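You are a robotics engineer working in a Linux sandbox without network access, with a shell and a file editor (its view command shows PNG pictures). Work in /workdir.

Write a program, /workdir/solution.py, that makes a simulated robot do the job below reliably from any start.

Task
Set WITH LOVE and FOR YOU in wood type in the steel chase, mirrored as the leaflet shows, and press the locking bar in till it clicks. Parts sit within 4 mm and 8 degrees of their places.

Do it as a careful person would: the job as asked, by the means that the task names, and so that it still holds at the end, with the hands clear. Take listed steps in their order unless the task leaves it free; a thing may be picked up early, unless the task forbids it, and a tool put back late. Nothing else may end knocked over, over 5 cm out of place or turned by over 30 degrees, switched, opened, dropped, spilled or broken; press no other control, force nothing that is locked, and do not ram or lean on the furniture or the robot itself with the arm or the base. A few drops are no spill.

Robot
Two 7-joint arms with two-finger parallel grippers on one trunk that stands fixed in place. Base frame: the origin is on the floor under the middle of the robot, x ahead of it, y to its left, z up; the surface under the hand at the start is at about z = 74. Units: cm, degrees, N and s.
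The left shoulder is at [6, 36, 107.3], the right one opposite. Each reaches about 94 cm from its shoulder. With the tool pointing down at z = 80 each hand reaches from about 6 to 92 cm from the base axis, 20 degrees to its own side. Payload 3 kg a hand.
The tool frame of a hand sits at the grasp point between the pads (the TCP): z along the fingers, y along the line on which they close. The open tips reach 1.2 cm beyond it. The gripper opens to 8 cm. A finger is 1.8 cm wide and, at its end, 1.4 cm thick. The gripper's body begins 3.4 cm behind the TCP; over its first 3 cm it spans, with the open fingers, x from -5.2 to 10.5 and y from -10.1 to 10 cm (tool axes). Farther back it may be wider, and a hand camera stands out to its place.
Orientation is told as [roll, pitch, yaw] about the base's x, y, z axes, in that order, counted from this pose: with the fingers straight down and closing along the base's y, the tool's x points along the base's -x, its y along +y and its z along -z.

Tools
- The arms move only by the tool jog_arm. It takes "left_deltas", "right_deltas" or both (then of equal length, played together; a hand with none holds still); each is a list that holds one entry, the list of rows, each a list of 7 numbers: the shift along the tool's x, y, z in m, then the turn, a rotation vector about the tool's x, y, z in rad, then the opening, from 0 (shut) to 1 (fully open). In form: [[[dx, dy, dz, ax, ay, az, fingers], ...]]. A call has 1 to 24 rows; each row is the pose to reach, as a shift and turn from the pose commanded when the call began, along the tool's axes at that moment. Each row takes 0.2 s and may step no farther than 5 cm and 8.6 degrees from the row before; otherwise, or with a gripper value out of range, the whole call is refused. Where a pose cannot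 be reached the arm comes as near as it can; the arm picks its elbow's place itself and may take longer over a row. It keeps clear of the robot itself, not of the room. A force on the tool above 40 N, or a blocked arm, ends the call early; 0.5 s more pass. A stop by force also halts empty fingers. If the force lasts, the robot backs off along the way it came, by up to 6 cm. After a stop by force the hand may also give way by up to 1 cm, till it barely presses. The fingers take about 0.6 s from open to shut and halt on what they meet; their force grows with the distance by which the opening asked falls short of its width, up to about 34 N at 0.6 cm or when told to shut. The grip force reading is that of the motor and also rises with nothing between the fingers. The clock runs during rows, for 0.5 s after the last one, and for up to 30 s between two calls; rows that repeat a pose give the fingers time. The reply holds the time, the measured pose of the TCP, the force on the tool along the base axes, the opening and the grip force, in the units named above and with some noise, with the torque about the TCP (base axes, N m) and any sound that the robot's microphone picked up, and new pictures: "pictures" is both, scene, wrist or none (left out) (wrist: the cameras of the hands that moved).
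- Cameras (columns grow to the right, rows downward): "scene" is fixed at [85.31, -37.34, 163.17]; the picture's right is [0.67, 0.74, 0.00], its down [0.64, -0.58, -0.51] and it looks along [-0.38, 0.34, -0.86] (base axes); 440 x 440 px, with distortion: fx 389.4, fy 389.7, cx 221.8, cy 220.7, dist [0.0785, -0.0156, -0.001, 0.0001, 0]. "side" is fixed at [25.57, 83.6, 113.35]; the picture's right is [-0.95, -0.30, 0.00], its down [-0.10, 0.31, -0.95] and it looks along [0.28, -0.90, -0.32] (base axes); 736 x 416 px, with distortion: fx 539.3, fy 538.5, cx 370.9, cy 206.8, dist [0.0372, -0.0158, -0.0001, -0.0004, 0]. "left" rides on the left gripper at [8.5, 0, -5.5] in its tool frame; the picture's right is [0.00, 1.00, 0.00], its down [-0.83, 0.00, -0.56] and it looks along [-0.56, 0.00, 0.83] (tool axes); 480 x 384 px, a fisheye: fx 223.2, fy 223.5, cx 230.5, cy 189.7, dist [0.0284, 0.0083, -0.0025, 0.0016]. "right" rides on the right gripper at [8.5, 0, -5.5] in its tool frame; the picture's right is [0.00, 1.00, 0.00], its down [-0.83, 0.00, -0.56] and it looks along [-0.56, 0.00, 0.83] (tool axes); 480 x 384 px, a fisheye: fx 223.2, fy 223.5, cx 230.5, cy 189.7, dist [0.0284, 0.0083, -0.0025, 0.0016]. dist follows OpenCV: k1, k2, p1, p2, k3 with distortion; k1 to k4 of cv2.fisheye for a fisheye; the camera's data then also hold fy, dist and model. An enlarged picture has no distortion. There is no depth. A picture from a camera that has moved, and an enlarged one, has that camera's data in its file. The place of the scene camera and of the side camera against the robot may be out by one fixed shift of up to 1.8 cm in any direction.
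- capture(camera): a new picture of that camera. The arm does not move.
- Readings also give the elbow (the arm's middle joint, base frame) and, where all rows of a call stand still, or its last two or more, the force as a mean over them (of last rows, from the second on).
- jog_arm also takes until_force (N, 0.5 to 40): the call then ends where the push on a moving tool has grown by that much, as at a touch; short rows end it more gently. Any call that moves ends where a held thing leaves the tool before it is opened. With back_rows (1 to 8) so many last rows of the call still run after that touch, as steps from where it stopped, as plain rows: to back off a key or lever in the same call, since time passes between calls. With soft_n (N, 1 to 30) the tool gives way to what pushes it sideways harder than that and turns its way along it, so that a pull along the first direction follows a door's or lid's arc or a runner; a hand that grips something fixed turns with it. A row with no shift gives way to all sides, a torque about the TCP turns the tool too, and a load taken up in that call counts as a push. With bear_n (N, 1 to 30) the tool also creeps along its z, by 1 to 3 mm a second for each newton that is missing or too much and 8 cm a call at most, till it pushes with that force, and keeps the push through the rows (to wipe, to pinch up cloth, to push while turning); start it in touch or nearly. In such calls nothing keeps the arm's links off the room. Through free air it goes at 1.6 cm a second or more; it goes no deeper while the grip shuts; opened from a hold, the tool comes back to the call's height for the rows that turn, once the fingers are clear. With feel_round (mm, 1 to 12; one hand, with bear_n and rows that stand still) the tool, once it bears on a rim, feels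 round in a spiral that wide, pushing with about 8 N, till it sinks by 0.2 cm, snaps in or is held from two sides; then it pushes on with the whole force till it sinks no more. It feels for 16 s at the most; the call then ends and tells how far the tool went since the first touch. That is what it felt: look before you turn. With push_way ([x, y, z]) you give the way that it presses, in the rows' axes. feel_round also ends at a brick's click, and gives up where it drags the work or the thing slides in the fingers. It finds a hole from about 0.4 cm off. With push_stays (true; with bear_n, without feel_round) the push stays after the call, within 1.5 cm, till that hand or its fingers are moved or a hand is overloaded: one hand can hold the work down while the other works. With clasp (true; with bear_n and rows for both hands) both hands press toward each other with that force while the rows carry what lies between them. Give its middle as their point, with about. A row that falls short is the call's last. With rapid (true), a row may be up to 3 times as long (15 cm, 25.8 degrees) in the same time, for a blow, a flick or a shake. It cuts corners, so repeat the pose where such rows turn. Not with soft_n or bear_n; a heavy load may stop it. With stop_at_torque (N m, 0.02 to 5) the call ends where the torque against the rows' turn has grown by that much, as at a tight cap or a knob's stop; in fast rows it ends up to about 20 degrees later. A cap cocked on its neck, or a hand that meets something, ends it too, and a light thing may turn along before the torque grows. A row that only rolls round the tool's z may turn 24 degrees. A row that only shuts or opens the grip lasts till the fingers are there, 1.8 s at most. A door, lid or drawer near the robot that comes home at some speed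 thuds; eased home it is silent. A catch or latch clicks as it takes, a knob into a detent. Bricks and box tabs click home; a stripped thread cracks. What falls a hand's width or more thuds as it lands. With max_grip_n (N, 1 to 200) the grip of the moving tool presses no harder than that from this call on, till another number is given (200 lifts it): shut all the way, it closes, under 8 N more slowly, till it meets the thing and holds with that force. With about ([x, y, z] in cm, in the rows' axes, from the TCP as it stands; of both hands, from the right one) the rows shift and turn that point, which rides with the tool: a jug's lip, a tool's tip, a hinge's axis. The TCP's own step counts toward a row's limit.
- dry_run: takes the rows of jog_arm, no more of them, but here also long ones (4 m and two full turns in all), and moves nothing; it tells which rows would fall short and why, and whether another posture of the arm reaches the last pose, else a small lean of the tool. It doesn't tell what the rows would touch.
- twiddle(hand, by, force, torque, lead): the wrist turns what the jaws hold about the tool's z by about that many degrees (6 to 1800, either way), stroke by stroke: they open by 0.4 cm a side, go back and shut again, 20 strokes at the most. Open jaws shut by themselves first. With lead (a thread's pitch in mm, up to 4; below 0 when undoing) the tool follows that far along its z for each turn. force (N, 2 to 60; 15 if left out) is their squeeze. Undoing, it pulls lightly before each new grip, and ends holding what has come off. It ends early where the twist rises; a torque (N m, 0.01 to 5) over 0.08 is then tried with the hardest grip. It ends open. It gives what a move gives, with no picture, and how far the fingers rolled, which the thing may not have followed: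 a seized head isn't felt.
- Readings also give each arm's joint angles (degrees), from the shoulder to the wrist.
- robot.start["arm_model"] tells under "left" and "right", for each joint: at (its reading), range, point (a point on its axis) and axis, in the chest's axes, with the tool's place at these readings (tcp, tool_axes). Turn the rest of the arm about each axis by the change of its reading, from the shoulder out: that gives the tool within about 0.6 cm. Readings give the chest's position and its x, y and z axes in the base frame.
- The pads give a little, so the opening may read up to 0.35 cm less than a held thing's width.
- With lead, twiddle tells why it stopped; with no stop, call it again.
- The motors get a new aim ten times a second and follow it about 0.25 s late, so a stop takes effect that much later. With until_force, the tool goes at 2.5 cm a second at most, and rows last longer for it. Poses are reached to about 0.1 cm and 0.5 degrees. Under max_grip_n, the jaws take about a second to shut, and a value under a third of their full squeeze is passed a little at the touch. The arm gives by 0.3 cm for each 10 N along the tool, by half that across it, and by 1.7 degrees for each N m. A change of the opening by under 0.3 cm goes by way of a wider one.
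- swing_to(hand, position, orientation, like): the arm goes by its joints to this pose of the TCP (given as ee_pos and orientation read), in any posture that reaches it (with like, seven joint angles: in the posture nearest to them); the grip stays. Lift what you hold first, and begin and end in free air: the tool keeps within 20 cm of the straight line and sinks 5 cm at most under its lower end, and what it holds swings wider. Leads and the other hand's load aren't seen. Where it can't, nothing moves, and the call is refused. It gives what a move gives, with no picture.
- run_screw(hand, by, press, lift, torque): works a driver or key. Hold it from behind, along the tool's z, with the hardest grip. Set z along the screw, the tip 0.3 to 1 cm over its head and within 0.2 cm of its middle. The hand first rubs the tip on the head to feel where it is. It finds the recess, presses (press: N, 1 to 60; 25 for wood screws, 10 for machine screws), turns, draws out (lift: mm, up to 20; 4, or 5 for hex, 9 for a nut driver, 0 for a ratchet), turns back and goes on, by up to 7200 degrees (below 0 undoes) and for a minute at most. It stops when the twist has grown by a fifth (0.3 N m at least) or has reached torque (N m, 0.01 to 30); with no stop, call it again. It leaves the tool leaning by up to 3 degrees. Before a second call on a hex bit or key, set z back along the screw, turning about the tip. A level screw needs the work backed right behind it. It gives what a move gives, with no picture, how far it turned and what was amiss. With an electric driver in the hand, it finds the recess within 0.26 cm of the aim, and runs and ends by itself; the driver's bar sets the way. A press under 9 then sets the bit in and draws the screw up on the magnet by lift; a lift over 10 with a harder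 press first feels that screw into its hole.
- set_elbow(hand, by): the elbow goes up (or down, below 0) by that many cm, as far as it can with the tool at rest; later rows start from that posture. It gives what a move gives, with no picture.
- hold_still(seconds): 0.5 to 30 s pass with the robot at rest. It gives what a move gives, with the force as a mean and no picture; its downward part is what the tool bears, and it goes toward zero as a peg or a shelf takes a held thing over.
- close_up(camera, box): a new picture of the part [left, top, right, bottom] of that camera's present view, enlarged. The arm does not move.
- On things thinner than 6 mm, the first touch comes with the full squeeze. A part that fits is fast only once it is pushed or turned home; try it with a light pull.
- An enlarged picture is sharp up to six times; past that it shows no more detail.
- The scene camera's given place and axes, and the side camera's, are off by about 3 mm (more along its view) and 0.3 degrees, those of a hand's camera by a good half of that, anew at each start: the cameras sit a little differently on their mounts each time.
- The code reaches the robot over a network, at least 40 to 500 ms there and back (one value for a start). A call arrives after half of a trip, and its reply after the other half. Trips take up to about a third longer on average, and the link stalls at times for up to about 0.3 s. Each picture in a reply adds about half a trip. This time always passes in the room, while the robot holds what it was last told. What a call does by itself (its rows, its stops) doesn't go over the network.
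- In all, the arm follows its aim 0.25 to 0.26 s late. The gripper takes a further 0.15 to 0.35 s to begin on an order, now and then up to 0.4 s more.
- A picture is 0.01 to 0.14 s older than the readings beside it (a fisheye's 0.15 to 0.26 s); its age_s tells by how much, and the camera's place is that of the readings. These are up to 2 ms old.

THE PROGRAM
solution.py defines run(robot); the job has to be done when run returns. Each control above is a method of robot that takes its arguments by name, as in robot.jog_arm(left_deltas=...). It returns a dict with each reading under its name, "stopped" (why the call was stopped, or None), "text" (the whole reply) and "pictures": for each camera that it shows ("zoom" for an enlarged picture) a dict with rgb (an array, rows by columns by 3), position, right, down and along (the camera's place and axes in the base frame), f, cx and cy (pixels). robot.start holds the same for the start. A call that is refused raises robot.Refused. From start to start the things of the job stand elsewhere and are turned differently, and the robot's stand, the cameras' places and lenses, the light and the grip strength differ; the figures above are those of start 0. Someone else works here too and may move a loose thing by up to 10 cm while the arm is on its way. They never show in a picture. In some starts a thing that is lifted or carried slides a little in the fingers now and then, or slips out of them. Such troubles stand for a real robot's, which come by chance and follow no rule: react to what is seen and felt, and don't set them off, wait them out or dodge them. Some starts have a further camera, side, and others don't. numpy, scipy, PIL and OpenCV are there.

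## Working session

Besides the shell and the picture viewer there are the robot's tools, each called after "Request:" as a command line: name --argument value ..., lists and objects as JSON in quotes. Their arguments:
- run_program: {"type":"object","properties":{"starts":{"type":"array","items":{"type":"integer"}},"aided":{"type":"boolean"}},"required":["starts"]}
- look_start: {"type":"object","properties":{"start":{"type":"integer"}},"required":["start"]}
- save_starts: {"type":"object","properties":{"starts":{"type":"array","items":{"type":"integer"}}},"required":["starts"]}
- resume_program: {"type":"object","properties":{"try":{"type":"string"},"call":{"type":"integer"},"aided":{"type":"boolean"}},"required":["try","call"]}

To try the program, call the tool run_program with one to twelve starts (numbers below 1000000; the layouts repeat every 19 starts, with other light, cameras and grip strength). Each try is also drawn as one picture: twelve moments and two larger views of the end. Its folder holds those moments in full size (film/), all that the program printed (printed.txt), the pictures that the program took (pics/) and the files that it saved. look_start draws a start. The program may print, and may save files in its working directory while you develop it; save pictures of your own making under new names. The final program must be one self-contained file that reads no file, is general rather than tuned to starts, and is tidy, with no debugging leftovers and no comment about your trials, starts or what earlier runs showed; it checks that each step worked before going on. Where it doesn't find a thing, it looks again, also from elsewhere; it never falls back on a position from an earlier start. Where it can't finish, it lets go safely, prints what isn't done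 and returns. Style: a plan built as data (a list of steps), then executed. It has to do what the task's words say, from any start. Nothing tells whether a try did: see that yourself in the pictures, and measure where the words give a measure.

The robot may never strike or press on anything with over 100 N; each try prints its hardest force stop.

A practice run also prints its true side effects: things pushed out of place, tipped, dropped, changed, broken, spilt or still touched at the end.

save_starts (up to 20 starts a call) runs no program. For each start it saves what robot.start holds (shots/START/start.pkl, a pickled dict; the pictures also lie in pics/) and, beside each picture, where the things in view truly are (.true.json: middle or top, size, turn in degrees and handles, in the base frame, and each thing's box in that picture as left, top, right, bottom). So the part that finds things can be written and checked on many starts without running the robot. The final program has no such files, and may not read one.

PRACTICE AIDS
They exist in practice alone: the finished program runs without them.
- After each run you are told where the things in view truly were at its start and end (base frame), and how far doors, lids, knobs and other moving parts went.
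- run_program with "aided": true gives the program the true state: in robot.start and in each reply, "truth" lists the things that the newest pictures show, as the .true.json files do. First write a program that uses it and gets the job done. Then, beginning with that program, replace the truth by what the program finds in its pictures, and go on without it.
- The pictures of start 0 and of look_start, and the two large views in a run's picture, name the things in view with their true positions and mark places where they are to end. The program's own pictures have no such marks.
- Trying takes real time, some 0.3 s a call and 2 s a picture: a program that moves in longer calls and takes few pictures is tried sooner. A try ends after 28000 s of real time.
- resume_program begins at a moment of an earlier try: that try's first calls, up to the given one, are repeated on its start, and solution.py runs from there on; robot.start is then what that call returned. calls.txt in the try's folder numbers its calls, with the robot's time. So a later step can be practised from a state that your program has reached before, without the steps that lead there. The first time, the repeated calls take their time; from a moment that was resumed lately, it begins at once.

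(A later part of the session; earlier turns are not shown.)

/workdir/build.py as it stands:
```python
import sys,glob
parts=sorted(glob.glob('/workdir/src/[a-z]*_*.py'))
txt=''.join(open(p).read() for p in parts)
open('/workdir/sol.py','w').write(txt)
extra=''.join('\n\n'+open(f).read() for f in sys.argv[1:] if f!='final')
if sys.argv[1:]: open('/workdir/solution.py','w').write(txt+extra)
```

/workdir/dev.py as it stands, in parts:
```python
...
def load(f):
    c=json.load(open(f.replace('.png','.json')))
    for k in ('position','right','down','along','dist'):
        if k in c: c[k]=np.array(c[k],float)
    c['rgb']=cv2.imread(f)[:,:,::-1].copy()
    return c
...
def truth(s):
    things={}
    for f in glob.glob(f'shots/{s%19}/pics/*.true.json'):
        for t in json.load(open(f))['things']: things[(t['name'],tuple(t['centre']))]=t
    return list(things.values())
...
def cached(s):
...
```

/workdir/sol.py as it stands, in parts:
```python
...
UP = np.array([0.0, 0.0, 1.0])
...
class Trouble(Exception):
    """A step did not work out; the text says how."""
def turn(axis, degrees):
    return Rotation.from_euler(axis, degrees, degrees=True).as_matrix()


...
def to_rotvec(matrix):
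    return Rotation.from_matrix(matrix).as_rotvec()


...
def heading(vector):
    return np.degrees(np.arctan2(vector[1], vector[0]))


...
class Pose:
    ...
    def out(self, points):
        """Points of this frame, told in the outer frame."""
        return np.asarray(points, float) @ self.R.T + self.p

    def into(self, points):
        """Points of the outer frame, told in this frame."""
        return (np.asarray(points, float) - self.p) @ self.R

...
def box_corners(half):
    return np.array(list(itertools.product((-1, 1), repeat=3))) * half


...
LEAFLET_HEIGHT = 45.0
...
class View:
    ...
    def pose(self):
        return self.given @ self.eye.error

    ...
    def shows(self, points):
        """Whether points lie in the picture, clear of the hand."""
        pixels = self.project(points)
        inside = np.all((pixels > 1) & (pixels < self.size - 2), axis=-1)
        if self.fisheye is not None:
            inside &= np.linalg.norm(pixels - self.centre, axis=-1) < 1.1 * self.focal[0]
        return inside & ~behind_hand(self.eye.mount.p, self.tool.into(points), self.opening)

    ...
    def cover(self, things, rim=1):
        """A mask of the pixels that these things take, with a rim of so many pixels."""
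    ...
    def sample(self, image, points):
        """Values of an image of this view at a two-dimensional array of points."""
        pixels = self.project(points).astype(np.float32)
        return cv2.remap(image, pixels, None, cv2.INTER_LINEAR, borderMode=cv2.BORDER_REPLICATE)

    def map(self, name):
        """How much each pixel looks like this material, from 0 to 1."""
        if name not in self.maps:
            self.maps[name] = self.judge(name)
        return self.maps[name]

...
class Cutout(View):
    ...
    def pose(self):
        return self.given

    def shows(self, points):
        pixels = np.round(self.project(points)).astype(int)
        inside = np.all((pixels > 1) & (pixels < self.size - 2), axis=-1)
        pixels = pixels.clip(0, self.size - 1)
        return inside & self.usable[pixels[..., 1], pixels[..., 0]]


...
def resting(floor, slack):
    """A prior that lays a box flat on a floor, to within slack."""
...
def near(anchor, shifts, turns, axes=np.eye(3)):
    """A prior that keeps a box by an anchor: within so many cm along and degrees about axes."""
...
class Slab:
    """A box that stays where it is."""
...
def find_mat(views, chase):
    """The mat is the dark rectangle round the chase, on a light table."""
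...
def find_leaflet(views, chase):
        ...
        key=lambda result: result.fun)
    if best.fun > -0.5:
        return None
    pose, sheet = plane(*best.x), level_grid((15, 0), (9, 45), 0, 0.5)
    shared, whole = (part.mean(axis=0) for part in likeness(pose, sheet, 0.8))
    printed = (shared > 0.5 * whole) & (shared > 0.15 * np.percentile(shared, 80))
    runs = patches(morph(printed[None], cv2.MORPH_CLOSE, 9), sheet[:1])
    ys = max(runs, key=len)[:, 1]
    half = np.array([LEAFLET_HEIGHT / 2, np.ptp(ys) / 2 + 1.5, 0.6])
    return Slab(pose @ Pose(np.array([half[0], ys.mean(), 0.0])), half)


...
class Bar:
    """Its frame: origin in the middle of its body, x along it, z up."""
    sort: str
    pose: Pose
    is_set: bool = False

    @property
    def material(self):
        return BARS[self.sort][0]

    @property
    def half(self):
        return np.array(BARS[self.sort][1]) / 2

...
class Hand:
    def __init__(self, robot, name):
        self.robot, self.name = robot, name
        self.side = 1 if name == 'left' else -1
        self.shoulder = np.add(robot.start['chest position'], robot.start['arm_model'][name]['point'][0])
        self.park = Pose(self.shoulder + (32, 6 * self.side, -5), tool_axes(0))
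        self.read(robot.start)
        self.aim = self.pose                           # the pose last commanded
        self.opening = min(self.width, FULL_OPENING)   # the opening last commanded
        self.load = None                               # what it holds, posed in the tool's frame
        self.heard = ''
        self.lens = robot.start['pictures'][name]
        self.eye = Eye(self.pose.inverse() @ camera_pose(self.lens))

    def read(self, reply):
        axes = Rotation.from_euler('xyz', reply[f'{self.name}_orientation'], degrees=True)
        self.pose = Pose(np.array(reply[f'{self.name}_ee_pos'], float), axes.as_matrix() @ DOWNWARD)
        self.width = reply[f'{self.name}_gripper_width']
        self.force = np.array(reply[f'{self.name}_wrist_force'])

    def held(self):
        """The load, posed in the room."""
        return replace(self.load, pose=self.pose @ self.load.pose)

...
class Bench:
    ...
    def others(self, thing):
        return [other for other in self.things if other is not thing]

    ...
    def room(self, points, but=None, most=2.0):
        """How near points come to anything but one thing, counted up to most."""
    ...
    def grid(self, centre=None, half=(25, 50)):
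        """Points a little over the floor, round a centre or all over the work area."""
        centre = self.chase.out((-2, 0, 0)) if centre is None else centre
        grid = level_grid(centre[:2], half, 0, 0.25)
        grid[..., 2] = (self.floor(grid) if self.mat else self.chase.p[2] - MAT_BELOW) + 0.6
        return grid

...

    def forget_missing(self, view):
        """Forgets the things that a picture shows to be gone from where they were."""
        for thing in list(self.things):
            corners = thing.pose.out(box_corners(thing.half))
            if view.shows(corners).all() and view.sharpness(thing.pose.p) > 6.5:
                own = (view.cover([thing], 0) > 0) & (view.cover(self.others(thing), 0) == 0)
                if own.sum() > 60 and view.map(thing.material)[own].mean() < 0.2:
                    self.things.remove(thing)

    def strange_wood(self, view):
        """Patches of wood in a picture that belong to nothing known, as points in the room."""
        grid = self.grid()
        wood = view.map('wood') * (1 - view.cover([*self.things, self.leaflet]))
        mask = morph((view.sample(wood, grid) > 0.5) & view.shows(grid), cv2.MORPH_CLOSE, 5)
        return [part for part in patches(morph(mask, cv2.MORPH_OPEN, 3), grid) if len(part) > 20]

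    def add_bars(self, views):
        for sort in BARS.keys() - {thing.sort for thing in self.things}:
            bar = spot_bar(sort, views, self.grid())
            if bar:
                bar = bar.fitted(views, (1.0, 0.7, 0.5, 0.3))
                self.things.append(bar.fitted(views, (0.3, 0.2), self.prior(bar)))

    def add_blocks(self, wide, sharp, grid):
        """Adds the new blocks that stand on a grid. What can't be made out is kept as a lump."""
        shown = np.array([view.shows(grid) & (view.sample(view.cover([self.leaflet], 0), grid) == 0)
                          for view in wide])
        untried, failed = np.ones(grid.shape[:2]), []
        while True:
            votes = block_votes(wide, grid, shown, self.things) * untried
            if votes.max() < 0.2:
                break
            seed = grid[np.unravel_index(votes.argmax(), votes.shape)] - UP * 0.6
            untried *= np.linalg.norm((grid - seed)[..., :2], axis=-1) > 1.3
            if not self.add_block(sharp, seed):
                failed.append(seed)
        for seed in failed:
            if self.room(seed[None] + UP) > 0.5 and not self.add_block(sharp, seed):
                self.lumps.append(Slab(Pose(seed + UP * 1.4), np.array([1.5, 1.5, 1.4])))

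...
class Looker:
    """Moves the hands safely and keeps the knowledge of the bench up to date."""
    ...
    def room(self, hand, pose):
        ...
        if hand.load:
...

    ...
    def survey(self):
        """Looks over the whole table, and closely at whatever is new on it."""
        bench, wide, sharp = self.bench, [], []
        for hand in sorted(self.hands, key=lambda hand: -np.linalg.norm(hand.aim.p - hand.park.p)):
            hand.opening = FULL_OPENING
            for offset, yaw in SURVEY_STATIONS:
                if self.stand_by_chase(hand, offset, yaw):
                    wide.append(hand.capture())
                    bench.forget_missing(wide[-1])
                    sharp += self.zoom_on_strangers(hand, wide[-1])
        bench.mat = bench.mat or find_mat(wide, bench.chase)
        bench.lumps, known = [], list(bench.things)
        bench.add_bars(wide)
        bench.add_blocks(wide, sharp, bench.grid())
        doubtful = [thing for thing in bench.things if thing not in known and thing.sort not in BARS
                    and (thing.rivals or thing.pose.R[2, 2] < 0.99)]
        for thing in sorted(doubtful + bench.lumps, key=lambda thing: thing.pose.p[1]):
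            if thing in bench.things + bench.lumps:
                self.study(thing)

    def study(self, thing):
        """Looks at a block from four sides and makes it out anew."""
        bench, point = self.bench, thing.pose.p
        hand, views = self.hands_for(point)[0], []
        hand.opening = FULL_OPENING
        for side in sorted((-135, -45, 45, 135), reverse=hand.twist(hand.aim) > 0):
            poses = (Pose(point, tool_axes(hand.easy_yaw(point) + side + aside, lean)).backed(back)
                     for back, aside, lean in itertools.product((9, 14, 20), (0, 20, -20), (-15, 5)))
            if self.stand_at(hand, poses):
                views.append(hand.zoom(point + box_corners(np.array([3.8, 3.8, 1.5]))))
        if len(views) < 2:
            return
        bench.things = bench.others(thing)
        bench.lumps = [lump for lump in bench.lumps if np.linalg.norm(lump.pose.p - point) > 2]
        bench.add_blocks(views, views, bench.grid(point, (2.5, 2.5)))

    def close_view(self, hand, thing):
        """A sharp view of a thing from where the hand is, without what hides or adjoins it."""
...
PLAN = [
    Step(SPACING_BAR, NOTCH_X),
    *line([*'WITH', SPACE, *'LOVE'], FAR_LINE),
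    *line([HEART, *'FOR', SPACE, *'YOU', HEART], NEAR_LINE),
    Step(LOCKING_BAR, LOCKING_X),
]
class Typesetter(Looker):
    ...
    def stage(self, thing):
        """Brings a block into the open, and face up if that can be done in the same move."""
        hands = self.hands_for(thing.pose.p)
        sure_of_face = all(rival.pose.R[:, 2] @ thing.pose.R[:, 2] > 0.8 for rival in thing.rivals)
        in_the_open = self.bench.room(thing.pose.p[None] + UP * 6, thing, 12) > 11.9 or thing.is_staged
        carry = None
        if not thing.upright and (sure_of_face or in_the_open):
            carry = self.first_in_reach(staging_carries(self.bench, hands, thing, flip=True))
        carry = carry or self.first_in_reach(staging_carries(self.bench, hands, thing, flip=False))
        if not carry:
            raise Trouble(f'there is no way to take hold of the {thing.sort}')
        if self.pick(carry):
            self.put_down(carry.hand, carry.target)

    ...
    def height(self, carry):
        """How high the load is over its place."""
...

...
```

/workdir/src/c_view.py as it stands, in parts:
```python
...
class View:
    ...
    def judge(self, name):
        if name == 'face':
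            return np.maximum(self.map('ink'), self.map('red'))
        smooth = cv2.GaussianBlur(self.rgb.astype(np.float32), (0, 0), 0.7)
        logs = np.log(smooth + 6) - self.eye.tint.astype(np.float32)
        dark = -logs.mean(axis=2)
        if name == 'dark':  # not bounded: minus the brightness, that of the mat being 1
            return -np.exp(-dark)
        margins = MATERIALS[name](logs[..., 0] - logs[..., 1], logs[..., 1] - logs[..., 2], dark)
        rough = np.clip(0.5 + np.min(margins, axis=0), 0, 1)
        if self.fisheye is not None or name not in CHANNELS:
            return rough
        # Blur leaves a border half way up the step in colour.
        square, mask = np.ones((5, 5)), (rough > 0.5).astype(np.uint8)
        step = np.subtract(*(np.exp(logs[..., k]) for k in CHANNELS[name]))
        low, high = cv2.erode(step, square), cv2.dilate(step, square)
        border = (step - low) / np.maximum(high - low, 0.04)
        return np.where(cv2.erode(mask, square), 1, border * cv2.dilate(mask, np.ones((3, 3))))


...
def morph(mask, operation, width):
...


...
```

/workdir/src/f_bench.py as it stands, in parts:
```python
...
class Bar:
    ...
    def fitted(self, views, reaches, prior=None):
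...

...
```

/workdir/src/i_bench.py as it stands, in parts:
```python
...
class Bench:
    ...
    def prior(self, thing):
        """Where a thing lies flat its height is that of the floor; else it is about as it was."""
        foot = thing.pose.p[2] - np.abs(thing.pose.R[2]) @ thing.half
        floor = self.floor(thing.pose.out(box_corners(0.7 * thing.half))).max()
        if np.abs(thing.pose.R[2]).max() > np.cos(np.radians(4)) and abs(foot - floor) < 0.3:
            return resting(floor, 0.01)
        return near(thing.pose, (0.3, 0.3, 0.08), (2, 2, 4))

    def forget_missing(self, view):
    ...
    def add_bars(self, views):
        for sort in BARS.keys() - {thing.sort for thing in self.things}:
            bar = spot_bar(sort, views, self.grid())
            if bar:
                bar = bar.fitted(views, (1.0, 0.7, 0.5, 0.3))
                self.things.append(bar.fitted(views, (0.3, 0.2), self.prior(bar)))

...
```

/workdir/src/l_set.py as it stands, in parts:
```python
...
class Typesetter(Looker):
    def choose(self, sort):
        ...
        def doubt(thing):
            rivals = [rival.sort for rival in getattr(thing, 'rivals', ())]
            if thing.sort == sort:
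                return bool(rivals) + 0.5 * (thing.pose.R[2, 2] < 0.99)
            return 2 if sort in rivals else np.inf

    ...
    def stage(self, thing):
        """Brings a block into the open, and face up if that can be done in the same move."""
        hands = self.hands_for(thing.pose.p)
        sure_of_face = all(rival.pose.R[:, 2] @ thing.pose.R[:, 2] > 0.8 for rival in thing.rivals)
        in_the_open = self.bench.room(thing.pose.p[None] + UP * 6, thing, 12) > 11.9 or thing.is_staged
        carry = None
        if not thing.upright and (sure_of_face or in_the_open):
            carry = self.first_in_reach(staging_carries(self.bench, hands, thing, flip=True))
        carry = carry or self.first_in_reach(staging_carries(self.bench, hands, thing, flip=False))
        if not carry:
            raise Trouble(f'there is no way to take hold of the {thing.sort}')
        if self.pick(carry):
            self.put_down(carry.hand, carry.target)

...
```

```bash
cd /workdir; python3 - <<'E'
def sub(p,*pairs):
    t=open(p).read()
    for a,b in zip(pairs[::2],pairs[1::2]):
        assert t.count(a)==1,(p,a,t.count(a))
        t=t.replace(a,b)
    open(p,'w').write(t)
open('ed.py','w').write('''def sub(p,*pairs):
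    p='/workdir/src/'+p if '/' not in p else p
    t=open(p).read()
    for a,b in zip(pairs[::2],pairs[1::2]):
        assert t.count(a)==1,(p,a,t.count(a))
        t=t.replace(a,b)
    open(p,'w').write(t)
''')
sub('src/f_bench.py',"""    half = np.array([LEAFLET_HEIGHT / 2, np.ptp(ys) / 2 + 1.5, 0.6])
    return Slab(pose @ Pose(np.array([half[0], ys.mean(), 0.0])), half)""",
"""    half = np.array([LEAFLET_HEIGHT / 2, np.ptp(ys) / 2 + 1.5, 2.0])
    return Slab(pose @ Pose(np.array([half[0], ys.mean(), 0.3 - half[2]])), half)""")
sub('src/i_bench.py',"""    def forget_missing(self, view):""",'''    def shown(self, view, points):
        """Whether a view shows these points, with the leaflet not in the way."""
        sheet, half = self.leaflet.pose, self.leaflet.half
        lens, ends = sheet.into(view.pose.p), sheet.into(points)
        share = (lens[2] - half[2]) / np.maximum(lens[2] - ends[..., 2:], 1e-6)
        crossing = np.abs(lens + share * (ends - lens))[..., :2]
        return view.shows(points) & ~((share[..., 0] < 1) & np.all(crossing < half[:2] + 1, axis=-1))

    def forget_missing(self, view):''',
"if view.shows(corners).all() and","if self.shown(view, corners).all() and",
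"view.cover([*self.things, self.leaflet])","view.cover(self.things)",
"& view.shows(grid), cv2.MORPH_CLOSE","& self.shown(view, grid), cv2.MORPH_CLOSE",
"""        shown = np.array([view.shows(grid) & (view.sample(view.cover([self.leaflet], 0), grid) == 0)
                          for view in wide])
""","""        shown = np.array([self.shown(view, grid) for view in wide])
""")
sub('src/g_type.py',"    is_set: bool = False\n    material","    is_staged: bool = False\n    is_set: bool = False\n    material")
sub('src/l_set.py',"""        in_the_open = self.bench.room(thing.pose.p[None] + UP * 6, thing, 12) > 11.9 or thing.is_staged
""","","(sure_of_face or in_the_open)","(sure_of_face or thing.is_staged)",
"""            self.study(thing)

    def stage""","""            for block in self.study(thing):
                block.is_staged = True

    def stage""")
sub('src/k_work.py','''and makes it out anew."""''','''and makes it out anew. Gives what it found there."""''',
"""            return
        bench.things = bench.others(thing)
""","""            return []
        bench.things = bench.others(thing)
        known = len(bench.things)
""","""(2.5, 2.5)))
""","""(2.5, 2.5)))
        return bench.things[known:]
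""")
E
cat > dbg.py <<'E'
# ---- development wrapper
import pickle as _pk, time as _tm, traceback as _tb, base64 as _b64, zlib as _zl
np.set_printoptions(precision=2, suppress=True, linewidth=200)
_S = dict(n=0, t=0.0, rec=[], log=None, setter=None, depth=0)
def LOG(*a):
    if _S['log'] is None: _S['log'] = open('log.txt', 'w')
    print(f"[{_S['n']:4d} {_S['t']:6.1f}]" + ' ' * _S['depth'], *a, file=_S['log'], flush=True)
def _plain(o):
    if isinstance(o, Hand): return {'__c': 'HandState', **{k: _plain(v) for k, v in o.__dict__.items() if k in ('aim', 'opening', 'load', 'eye', 'name')}}
    if isinstance(o, (Pose, Slab, Bar, Block, Bench, Eye)): return {'__c': type(o).__name__, **{k: _plain(v) for k, v in o.__dict__.items()}}
    if isinstance(o, (list, tuple)): return type(o)(_plain(v) for v in o)
    return o
def _rich(o):
    if isinstance(o, dict) and '__c' in o:
        d = {k: _rich(v) for k, v in o.items() if k != '__c'}
        if o['__c'] == 'HandState': return d
        x = object.__new__(globals()[o['__c']]); x.__dict__.update(d); return x
    if isinstance(o, (list, tuple)): return type(o)(_rich(v) for v in o)
    return o
def _d(o):
    if isinstance(o, (Block, Bar)):
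        R = o.pose.R
        return f"{o.sort}@{o.pose.p} tilt{np.degrees(np.arccos(np.clip(R[2,2],-1,1))):.0f} yaw{heading(R[:,0]):.1f}" + (' riv' + ','.join(r.sort + f'({r.pose.R[:,2]@R[:,2]:.0f})' for r in o.rivals) if getattr(o, 'rivals', 0) else '')
    if isinstance(o, Slab): return f'slab@{o.pose.p} {o.half} x{o.pose.R[:,0]}'
    if isinstance(o, Pose): return f'{o.p} yaw{heading(o.R[:,1])-90:.1f} lean{np.degrees(np.arcsin(o.R[2,0])):.1f} roll{np.degrees(np.arcsin(o.R[2,1])):.1f}'
    if isinstance(o, Hand): return o.name
    if isinstance(o, Step): return o.sort
    if isinstance(o, Carry): return f'{o.hand.name} {_d(o.thing)} take {_d(o.take)} open{o.opening:.1f} leave {_d(o.leave)}'
    if isinstance(o, (list, tuple)): return '[' + '; '.join(map(_d, o[:6])) + ']'
    if isinstance(o, (View,)): return 'view'
    return str(o)[:60]
class _Proxy:
    def __init__(s, r): s.r = r; s.start = r.start; s.Refused = r.Refused
    def __getattr__(s, name):
        def call(**kw):
            _S['n'] += 1
            rep = getattr(s.r, name)(**kw)
            _S['t'] = rep.get('t', _S['t'])
            _S['rec'].append((name, kw, {**rep, 'pictures': {k: {a: b for a, b in v.items() if a != 'rgb'} for k, v in rep.get('pictures', {}).items()}}))
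            snd = [l for l in rep['text'].split('\n') if any(w in l.lower() for w in ('sound', 'click', 'thud', 'heard'))]
            if snd: LOG('SOUND', snd)
            if name == 'jog_arm' and (rep['stopped'] or len(kw) > 1):
                h = 'left' if 'left_deltas' in kw else 'right'
                LOG('  jog', {k: v for k, v in kw.items() if 'deltas' not in k}, np.array(rep[h + '_ee_pos']), np.array(rep[h + '_orientation']), 'F', np.array(rep[h + '_wrist_force']), 'w', rep[h + '_gripper_width'], (rep['stopped'] or '')[:90])
            if name == 'dry_run' and 'fall short' in rep['text']: LOG('  dry', rep['text'][:200].replace('\n', ' '))
            return rep
        return call
def _wrap(cls, name, after=None):
    f = getattr(cls, name)
    def g(self, *a, **k):
        LOG('>', name, *map(_d, a)); _S['depth'] += 1
        try: r = f(self, *a, **k)
        except Trouble as e: _S['depth'] -= 1; LOG('!', name, e); raise
        _S['depth'] -= 1
        if after: after(self, r, *a)
        return r
    setattr(cls, name, g)
def _things(self, *a):
    for t in self.bench.things + self.bench.lumps:
        if not getattr(t, 'is_set', 0): LOG('    ', _d(t))
def _save(name):
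    s = _S['setter']; _pk.dump(dict(n=_S['n'], bench=_plain(s.bench), hands=_plain(s.hands)), open(name, 'wb'))
_mis = {}
for _c in (Block, Bar):
    def _m(self, views, _f=_c.misfit):
        r = _f(self, views); _mis['last'] = r; _mis.setdefault('all', []).append(round(float(r), 2)); return r
    _c.misfit = _m
_wrap(Looker, 'find_fixtures', lambda s, r: LOG('chase', _d(s.bench.chase), 'leaflet', _d(s.bench.leaflet)))
_wrap(Looker, 'measure_chase', lambda s, r: LOG('chase', s.bench.chase.p, heading(s.bench.chase.R[:, 0]), [(h.eye.error.p, np.degrees(to_rotvec(h.eye.error.R))) for h in s.hands]))
_wrap(Looker, 'survey', lambda s, r: (LOG('mat', _d(s.bench.mat)), _things(s)))
_wrap(Looker, 'study', lambda s, r, t: LOG('=', _d(r), f"mf {_mis.get('last',9):.2f}"))
_wrap(Looker, 'confirm', lambda s, r, h, t: LOG('=', r, _d(t), 'in chase', s.bench.chase.into(t.pose.p), f"mf {_mis.get('last',9):.2f}"))
def _lih(self, hand, _f=Looker.look_in_hand):
    a = hand.load.pose; _mis['all'] = []
    try: _f(self, hand)
    finally: LOG('in hand: moved', hand.load.pose.p - a.p, np.degrees(to_rotvec(hand.load.pose.R @ a.R.T)), 'w', hand.width, 'mf', _mis['all'][0], _mis['last'])
Looker.look_in_hand = _lih
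for _n in ('pick', 'stage', 'put_down', 'clear_hands'): _wrap(Typesetter, _n)
def _wig(self, carry, *a, _f=Typesetter.wiggle):
    LOG('wiggle from', round(self.height(carry), 2), 'at', self.bench.chase.R.T @ (carry.hand.held().pose.p - carry.target.p))
    r = _f(self, carry, *a); LOG('wiggle ->', r, self.bench.chase.R.T @ (carry.hand.held().pose.p - carry.target.p)); return r
Typesetter.wiggle = _wig
def _work(self, step, _f=Typesetter.work):
    k = [s is step for s in PLAN].index(True)
    if k < RESUME_STEP: return
    if k >= STOP_STEP: raise Trouble('dev stop')
    _save(f'state{k:02d}.pkl'); LOG('==== STEP', k, step.sort, np.round([step.x, step.y], 2))
    return _f(self, step)
Typesetter.work = _work
RESUME_STEP, STOP_STEP, RESUME_STATE = 0, 99, None
def _init(self, robot, _f=Typesetter.__init__):
    _f(self, robot); _S['setter'] = self
    if RESUME_STATE:
        st = _pk.loads(_zl.decompress(_b64.b64decode(RESUME_STATE))); self.bench = _rich(st['bench']); _S['n'] = st['n']
        for h, d in zip(self.hands, _rich(st['hands'])): h.__dict__.update(d)
        skip = [1]
        self.find_fixtures = self.measure_chase = lambda: None
        self.survey = lambda: skip.pop() if skip else Typesetter.survey(self)
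Typesetter.__init__ = _init
_run = run
def run(robot):
    t0 = _tm.process_time()
    try: _run(_Proxy(robot))
    except Exception: LOG(_tb.format_exc()); print(_tb.format_exc()[-700:])
    LOG('cpu', _tm.process_time() - t0)
    _pk.dump(({**robot.start, 'pictures': {k: {a: b for a, b in v.items() if a != 'rgb'} for k, v in robot.start['pictures'].items()}}, _S['rec']), open('rec.pkl', 'wb'))
    if _S['setter'] and _S['setter'].bench: _save('state_end.pkl')
E
sed -i "s/        self.lens = robot.start\['pictures'\]\[name\]/        self.lens = robot.start['pictures'][name]/" src/h_hand.py
echo "STOP_STEP=4" > w/opt.py; python3 build.py dbg.py w/opt.py; python3 -c "import solution"
cat > t20.py <<'E'
from dev import *
import sol,time,sys,pickle
np.set_printoptions(precision=2,suppress=True,linewidth=200)
for s in map(int,sys.argv[1:]):
    V,ch,E=cached(s); W=[v for v in V if v.fisheye is not None]; t=time.time()
    b=sol.Bench(ch); b.leaflet=sol.Slab(sol.Pose(ch.p+(15.1,0,-2.1),sol.turn('y',-60))@sol.Pose(np.array([22.5,0,-1.7])),np.array([22.5,23,2]))
    print(len(b.strange_wood(W[1])),time.time()-t)
    b.mat=sol.find_mat(W,ch); b.add_bars(W); print(time.time()-t)
    b.add_blocks(W,[v for v in V if v.tag[0]=='S'],b.grid()); print(time.time()-t)
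    for x in b.things+b.lumps:
        T=[u for u in truth(s) if np.linalg.norm(np.array(u['centre'])-x.pose.p)<1]
        print(getattr(x,'sort','lump'),x.pose.p,round(np.degrees(np.arccos(min(1,x.pose.R[2,2])))),round(sol.heading(x.pose.R[:,0])),[r.sort for r in getattr(x,'rivals',())],'|',*[(u['name'].replace('letter ','')[:-6],u['centre'],u['tilt'],u['yaw']) for u in T])
    pickle.dump(b,open(f'w/bench{s}.pkl','wb'))
E
OMP_NUM_THREADS=1 python3 t20.py 0
```

```text
20 0.6908726692199707
2.4744925498962402
17.00757360458374
locking bar [47.43  0.54 75.5 ] 6 89 [] |
spacing bar [52.88  0.58 75.43] 10 91 [] | ('spaci', [52.9, 0.5, 75.5], 0, -89.0)
Y [76.7  12.22 75.04] 90 -125 ['R', 'R', 'Y', 'T', 'S'] |
space [ 64.43 -32.82  74.69] 90 6 [] | ('space', [64.5, -32.9, 74.7], 90, -151.0)
A [ 62.84 -15.05  75.97] 0 -88 [] |
W [57.97 15.42 75.96] 0 -17 [] | ('w', [58.0, 15.4, 76.1], 0, -18.0)
Y [41.61  7.11 75.06] 0 -62 [] | ('y', [41.7, 7.0, 75.2], 0, -62.0)
O [61.5  26.73 75.95] 0 82 [] | ('o', [61.5, 26.7, 76.1], 0, 82.0)
S [ 62.87 -20.89  75.96] 0 -84 [] |
L [ 45.56 -15.22  75.96] 0 113 [] | ('l', [45.6, -15.3, 76.1], 0, 113.0)
V [ 53.2  -32.19  75.06] 0 10 [] | ('v', [53.3, -32.3, 75.2], 0, 10.0)
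O [51.93 36.31 75.06] 0 180 [] | ('o', [51.9, 36.2, 75.2], 0, -180.0)
H [43.94 12.44 75.38] 29 82 [] | ('h', [43.9, 12.5, 75.6], 27, 82.0)
F [ 41.49 -10.53  75.06] 0 57 [] | ('f', [41.5, -10.6, 75.2], 0, 56.0)
T [ 63.81 -36.18  75.06] 0 170 [] | ('t', [63.9, -36.3, 75.2], 0, 170.0)
heart [ 69.83 -20.95  75.97] 0 -51 [] | ('heart', [69.9, -21.0, 76.1], 0, -51.0)
E [41.73 -2.76 75.06] 0 -118 [] | ('e', [41.8, -2.9, 75.2], 0, -118.0)
O [56.83 37.08 75.06] 0 -155 [] |
heart [66.84 38.15 75.06] 0 43 [] |
lump [75.53  0.31 75.4 ] 0 0 [] |
lump [ 37.78 -49.44  75.4 ] 0 0 [] |
lump [75.78 -1.94 75.4 ] 0 0 [] | ('space', [75.7, -1.7, 75.0], 0, 177.0)
lump [43.28 24.81 75.4 ] 0 0 [] | ('r', [43.2, 24.6, 75.2], 0, -40.0)
```

```bash
cd /workdir; python3 - <<'E'
from ed import sub
sub('i_bench.py',"""        foot = thing.pose.p[2] - np.abs(thing.pose.R[2]) @ thing.half
        floor = self.floor(thing.pose.out(box_corners(0.7 * thing.half))).max()
        if np.abs(thing.pose.R[2]).max() > np.cos(np.radians(4)) and abs(foot - floor) < 0.3:
            return resting(floor, 0.01)
        return near(thing.pose, (0.3, 0.3, 0.08), (2, 2, 4))
""","""        slopes = np.abs(thing.pose.R[2])
        height = thing.half[slopes.argmax()]
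        floor = self.floor(thing.pose.out(box_corners(0.7 * thing.half))).max()
        if slopes @ thing.half < height + 0.2 and abs(thing.pose.p[2] - height - floor) < 0.25:
            return resting(floor, 0.005)
        return near(thing.pose, (0.3, 0.3, 0.08), (1, 2, 4), thing.pose.R if thing.upright else np.eye(3))
""","""                bar = bar.fitted(views, (1.0, 0.7, 0.5, 0.3))
""","""                bar = bar.fitted(views, (1.0, 0.7, 0.5, 0.3),
                                 near(bar.pose, (2, 2, 0.5), (0.2, 3, 10), bar.pose.R))
""","""        return view.shows(points) & ~((share[..., 0] < 1) & np.all(crossing < half[:2] + 1, axis=-1))
""","""        hidden = (share[..., 0] < 1) & np.all(crossing < half[:2] + 1, axis=-1)
        if view.fisheye is not None and points.ndim == 3:
            hidden |= view.sample(view.map('furniture'), points) > 0
        return view.shows(points) & ~hidden
""","with the leaflet not in the way","with neither the leaflet nor wooden furniture there")
sub('c_view.py',"""        smooth = cv2""","""        if name == 'furniture':  # wood in stretches far wider than any block
            wood = morph(self.map('wood') > 0.3, cv2.MORPH_CLOSE, 3)
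            _, labels, stats, _ = cv2.connectedComponentsWithStats(wood.astype(np.uint8))
            return (wood & (stats[:, cv2.CC_STAT_AREA] > 3000)[labels]).astype(np.float32)
        smooth = cv2""")
sub('f_bench.py',"""    is_set: bool = False

""","""    is_set: bool = False
    rivals, upright = (), True

""")
sub('l_set.py',"getattr(thing, 'rivals', ())","thing.rivals")
E
python3 build.py dbg.py w/opt.py; OMP_NUM_THREADS=1 python3 t20.py 0 | grep -E "bar|lump"
```

```text
locking bar [47.44  0.54 75.5 ] 0 89 [] |
spacing bar [52.87  0.57 75.5 ] 0 91 [] | ('spaci', [52.9, 0.5, 75.5], 0, -89.0)
lump [75.53  0.31 75.4 ] 0 0 [] |
lump [75.78 -1.94 75.4 ] 0 0 [] | ('space', [75.7, -1.7, 75.0], 0, 177.0)
lump [43.28 24.81 75.4 ] 0 0 [] | ('r', [43.2, 24.6, 75.2], 0, -40.0)
lump [ 37.53 -49.44  75.4 ] 0 0 [] |
```

Request:
run_program --starts '[0,2,3]'

```text
start 0: the program ran to its end; ended at 126 s after 108 calls; force stops 1, the hardest at 66 N; side effects: type leaflet is still touched; picture: runs/009_start0/film.png
truly, at the start (base frame, cm): spacing bar middle [52.9, 0.5, 75.5], turned -89.0 degrees; letter w block middle [58.0, 15.4, 76.1], turned -18.0 degrees; letter i block middle [75.6, 1.1, 74.6], turned 73.0 degrees; letter t block middle [63.9, -36.3, 75.2], turned 170.0 degrees; letter h block middle [43.9, 12.5, 75.6], turned 82.0 degrees; space block middle [64.5, -32.9, 74.7], turned -151.0 degrees; letter l block middle [45.6, -15.3, 76.1], turned 113.0 degrees; letter o block middle [51.9, 36.2, 75.2], turned -180.0 degrees; letter v block middle [53.3, -32.3, 75.2], turned 10.0 degrees; letter e block middle [41.8, -2.9, 75.2], turned -118.0 degrees; heart block middle [69.9, -21.0, 76.1], turned -51.0 degrees; letter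 f block middle [41.5, -10.6, 75.2], turned 56.0 degrees; letter o block middle [61.5, 26.7, 76.1], turned 82.0 degrees; letter r block middle [43.2, 24.6, 75.2], turned -40.0 degrees; space block middle [75.7, -1.7, 75.0], turned 177.0 degrees; letter y block middle [41.7, 7.0, 75.2], turned -62.0 degrees
truly, at the end (base frame, cm): spacing bar middle [52.9, 0.5, 75.5], turned -89.0 degrees; letter w block middle [58.0, 15.4, 76.1], turned -18.0 degrees; letter i block middle [75.6, 1.1, 74.6], turned 73.0 degrees; letter t block middle [63.9, -36.3, 75.2], turned 170.0 degrees; letter h block middle [43.9, 12.5, 75.6], turned 82.0 degrees; space block middle [64.5, -32.9, 74.7], turned -151.0 degrees; letter l block middle [45.6, -15.3, 76.1], turned 113.0 degrees; letter o block middle [51.9, 36.2, 75.2], turned -180.0 degrees; letter v block middle [53.3, -32.3, 75.2], turned 10.0 degrees; letter e block middle [41.8, -2.9, 75.2], turned -118.0 degrees; heart block middle [69.9, -21.0, 76.1], turned -51.0 degrees; letter f block middle [41.5, -10.6, 75.2], turned 56.0 degrees; letter o block middle [61.5, 26.7, 76.1], turned 82.0 degrees; letter r block middle [43.2, 24.6, 75.2], turned -40.0 degrees; space block middle [75.7, -1.7, 75.0], turned 177.0 degrees; letter y block middle [41.7, 7.0, 75.2], turned -62.0 degrees
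Stopped: the right hand did not get where it was sent. Not set: spacing bar, W, I, T, H, space, L, O, V, E, heart, F, O, R, space, Y, O, U, heart, locking bar
Traceback (most recent call last):
  File "solution.py", line 1795, in run
    try: _run(_Proxy(robot))
         ~~~~^^^^^^^^^^^^^^^
  File "solution.py", line 1690, in run
    setter.go(hand, hand.park)
    ~~~~~~~~~^^^^^^^^^^^^^^^^^
  File "solution.py", line 1293, in go
    if hand.move(*route) > 0.5 and hand.move(goal) > 0.5:
       ~~~~~~~~~^^^^^^^^
  File "solution.py", line 962, in move
    raise Trouble(f'the {self.name} hand was stopped on its way')
<run_path>.Trouble: the left hand was stopped on its way

start 2: the program ran to its end; ended at 812 s after 461 calls; force stops 0; side effects: none; picture: runs/009_start2/film.png
truly, at the start (base frame, cm): spacing bar middle [42.9, -4.5, 75.5], turned -89.0 degrees; letter w block middle [58.6, 23.7, 76.1], turned 118.0 degrees; letter i block middle [32.7, -3.0, 75.2], turned -9.0 degrees; letter t block middle [62.4, -32.8, 76.1], turned 137.0 degrees; letter h block middle [46.2, 27.6, 75.7], turned 43.0 degrees; space block middle [35.7, 10.2, 75.9], turned -6.0 degrees; letter l block middle [38.2, -3.8, 76.1], turned 135.0 degrees; letter o block middle [40.3, 28.9, 75.1], turned -22.0 degrees; letter v block middle [31.6, -23.6, 75.2], turned -22.0 degrees; letter e block middle [32.5, -10.4, 75.3], turned 101.0 degrees; heart block middle [36.6, -20.1, 76.1], turned -45.0 degrees; letter f block middle [33.8, -38.1, 75.2], turned 67.0 degrees; letter o block middle [43.1, -19.3, 76.1], turned -5.0 degrees; letter r block middle [56.5, 33.3, 75.2], turned 119.0 degrees; space block middle [56.0, -35.1, 75.9], turned -115.0 degrees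; letter y block middle [49.0, 15.6, 76.1], turned 96.0 degrees
truly, at the end (base frame, cm): spacing bar middle [52.3, -4.5, 75.8], turned -90.0 degrees; letter w block middle [58.6, 23.7, 76.1], turned 118.0 degrees; letter i block middle [32.7, -3.0, 75.2], turned -9.0 degrees; letter t block middle [62.4, -32.8, 76.1], turned 137.0 degrees; letter h block middle [46.2, 27.6, 75.7], turned 43.0 degrees; space block middle [35.7, 10.2, 75.9], turned -6.0 degrees; letter l block middle [38.2, -3.8, 76.1], turned 135.0 degrees; letter o block middle [40.3, 28.9, 75.1], turned -22.0 degrees; letter v block middle [31.6, -23.6, 75.2], turned -22.0 degrees; letter e block middle [32.5, -10.4, 75.3], turned 101.0 degrees; heart block middle [36.6, -20.1, 76.1], turned -45.0 degrees; letter f block middle [33.8, -38.1, 75.2], turned 67.0 degrees; letter o block middle [43.1, -19.3, 76.1], turned -5.0 degrees; letter r block middle [56.5, 33.3, 75.2], turned 119.0 degrees; space block middle [56.0, -35.1, 75.9], turned -115.0 degrees; letter y block middle [49.0, 15.6, 76.1], turned 96.0 degrees
Trouble: there is no way to take hold of the W.
Trouble: there is no way to take hold of the W.
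Trouble: there is no way to take hold of the W.
Trouble: there is no way to take hold of the W.
Trouble: there is no way to take hold of the W.
Stopped: there is no way to take hold of the W. Not set: W, I, T, H, space, L, O, V, E, heart, F, O, R, space, Y, O, U, heart, locking bar

start 3: the program ran to its end; ended at 298 s after 468 calls; force stops 0; side effects: none; picture: runs/009_start3/film.png
truly, at the start (base frame, cm): spacing bar middle [37.9, 0.5, 75.5], turned -89.0 degrees; letter w block middle [30.5, -3.9, 76.1], turned -64.0 degrees; letter i block middle [32.8, -22.4, 76.1], turned -38.0 degrees; letter t block middle [62.7, -29.3, 75.2], turned 139.0 degrees; letter h block middle [41.8, 20.3, 76.1], turned -12.0 degrees; space block middle [59.8, 0.8, 75.0], turned -166.0 degrees; letter l block middle [52.2, -35.9, 75.2], turned 117.0 degrees; letter o block middle [27.9, 13.6, 75.2], turned 6.0 degrees; letter v block middle [31.0, -18.0, 76.1], turned -161.0 degrees; letter e block middle [57.8, 8.7, 76.1], turned 88.0 degrees; heart block middle [26.8, -23.2, 75.2], turned -77.0 degrees; letter f block middle [54.6, -22.2, 76.1], turned -50.0 degrees; letter o block middle [47.6, 22.6, 76.1], turned 22.0 degrees; letter r block middle [34.8, 26.9, 76.1], turned 49.0 degrees; space block middle [39.9, -16.4, 75.9], turned -165.0 degrees; letter y block middle [62.3, 28.1, 75.2], turned 145.0 degrees
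truly, at the end (base frame, cm): spacing bar middle [37.9, 0.5, 75.5], turned -89.0 degrees; letter w block middle [30.5, -3.9, 76.1], turned -64.0 degrees; letter i block middle [32.8, -22.4, 76.1], turned -38.0 degrees; letter t block middle [62.7, -29.3, 75.2], turned 139.0 degrees; letter h block middle [41.8, 20.3, 76.1], turned -12.0 degrees; space block middle [59.8, 0.8, 75.0], turned -166.0 degrees; letter l block middle [52.2, -35.9, 75.2], turned 117.0 degrees; letter o block middle [27.9, 13.6, 75.2], turned 6.0 degrees; letter v block middle [31.0, -18.0, 76.1], turned -161.0 degrees; letter e block middle [57.8, 8.7, 76.1], turned 88.0 degrees; heart block middle [26.8, -23.2, 75.2], turned -77.0 degrees; letter f block middle [54.6, -22.2, 76.1], turned -50.0 degrees; letter o block middle [47.6, 22.6, 76.1], turned 22.0 degrees; letter r block middle [34.8, 26.9, 76.1], turned 49.0 degrees; space block middle [39.9, -16.4, 75.9], turned -165.0 degrees; letter y block middle [62.3, 28.1, 75.2], turned 145.0 degrees
Trouble: the left hand did not get where it was sent.
Stopped: the left hand did not get where it was sent. Not set: spacing bar, W, I, T, H, space, L, O, V, E, heart, F, O, R, space, Y, O, U, heart, locking bar
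Traceback (most recent call last):
  File "solution.py", line 1795, in run
    try: _run(_Proxy(robot))
         ~~~~^^^^^^^^^^^^^^^
  File "solution.py", line 1690, in run
    setter.go(hand, hand.park)
    ~~~~~~~~~^^^^^^^^^^^^^^^^^
  File "solution.py", line 1294, in go
    raise Trouble(f'the {hand.name} hand did not get where it was sent')
<run_path>.Trouble: the left hand did not get where it was sent
```

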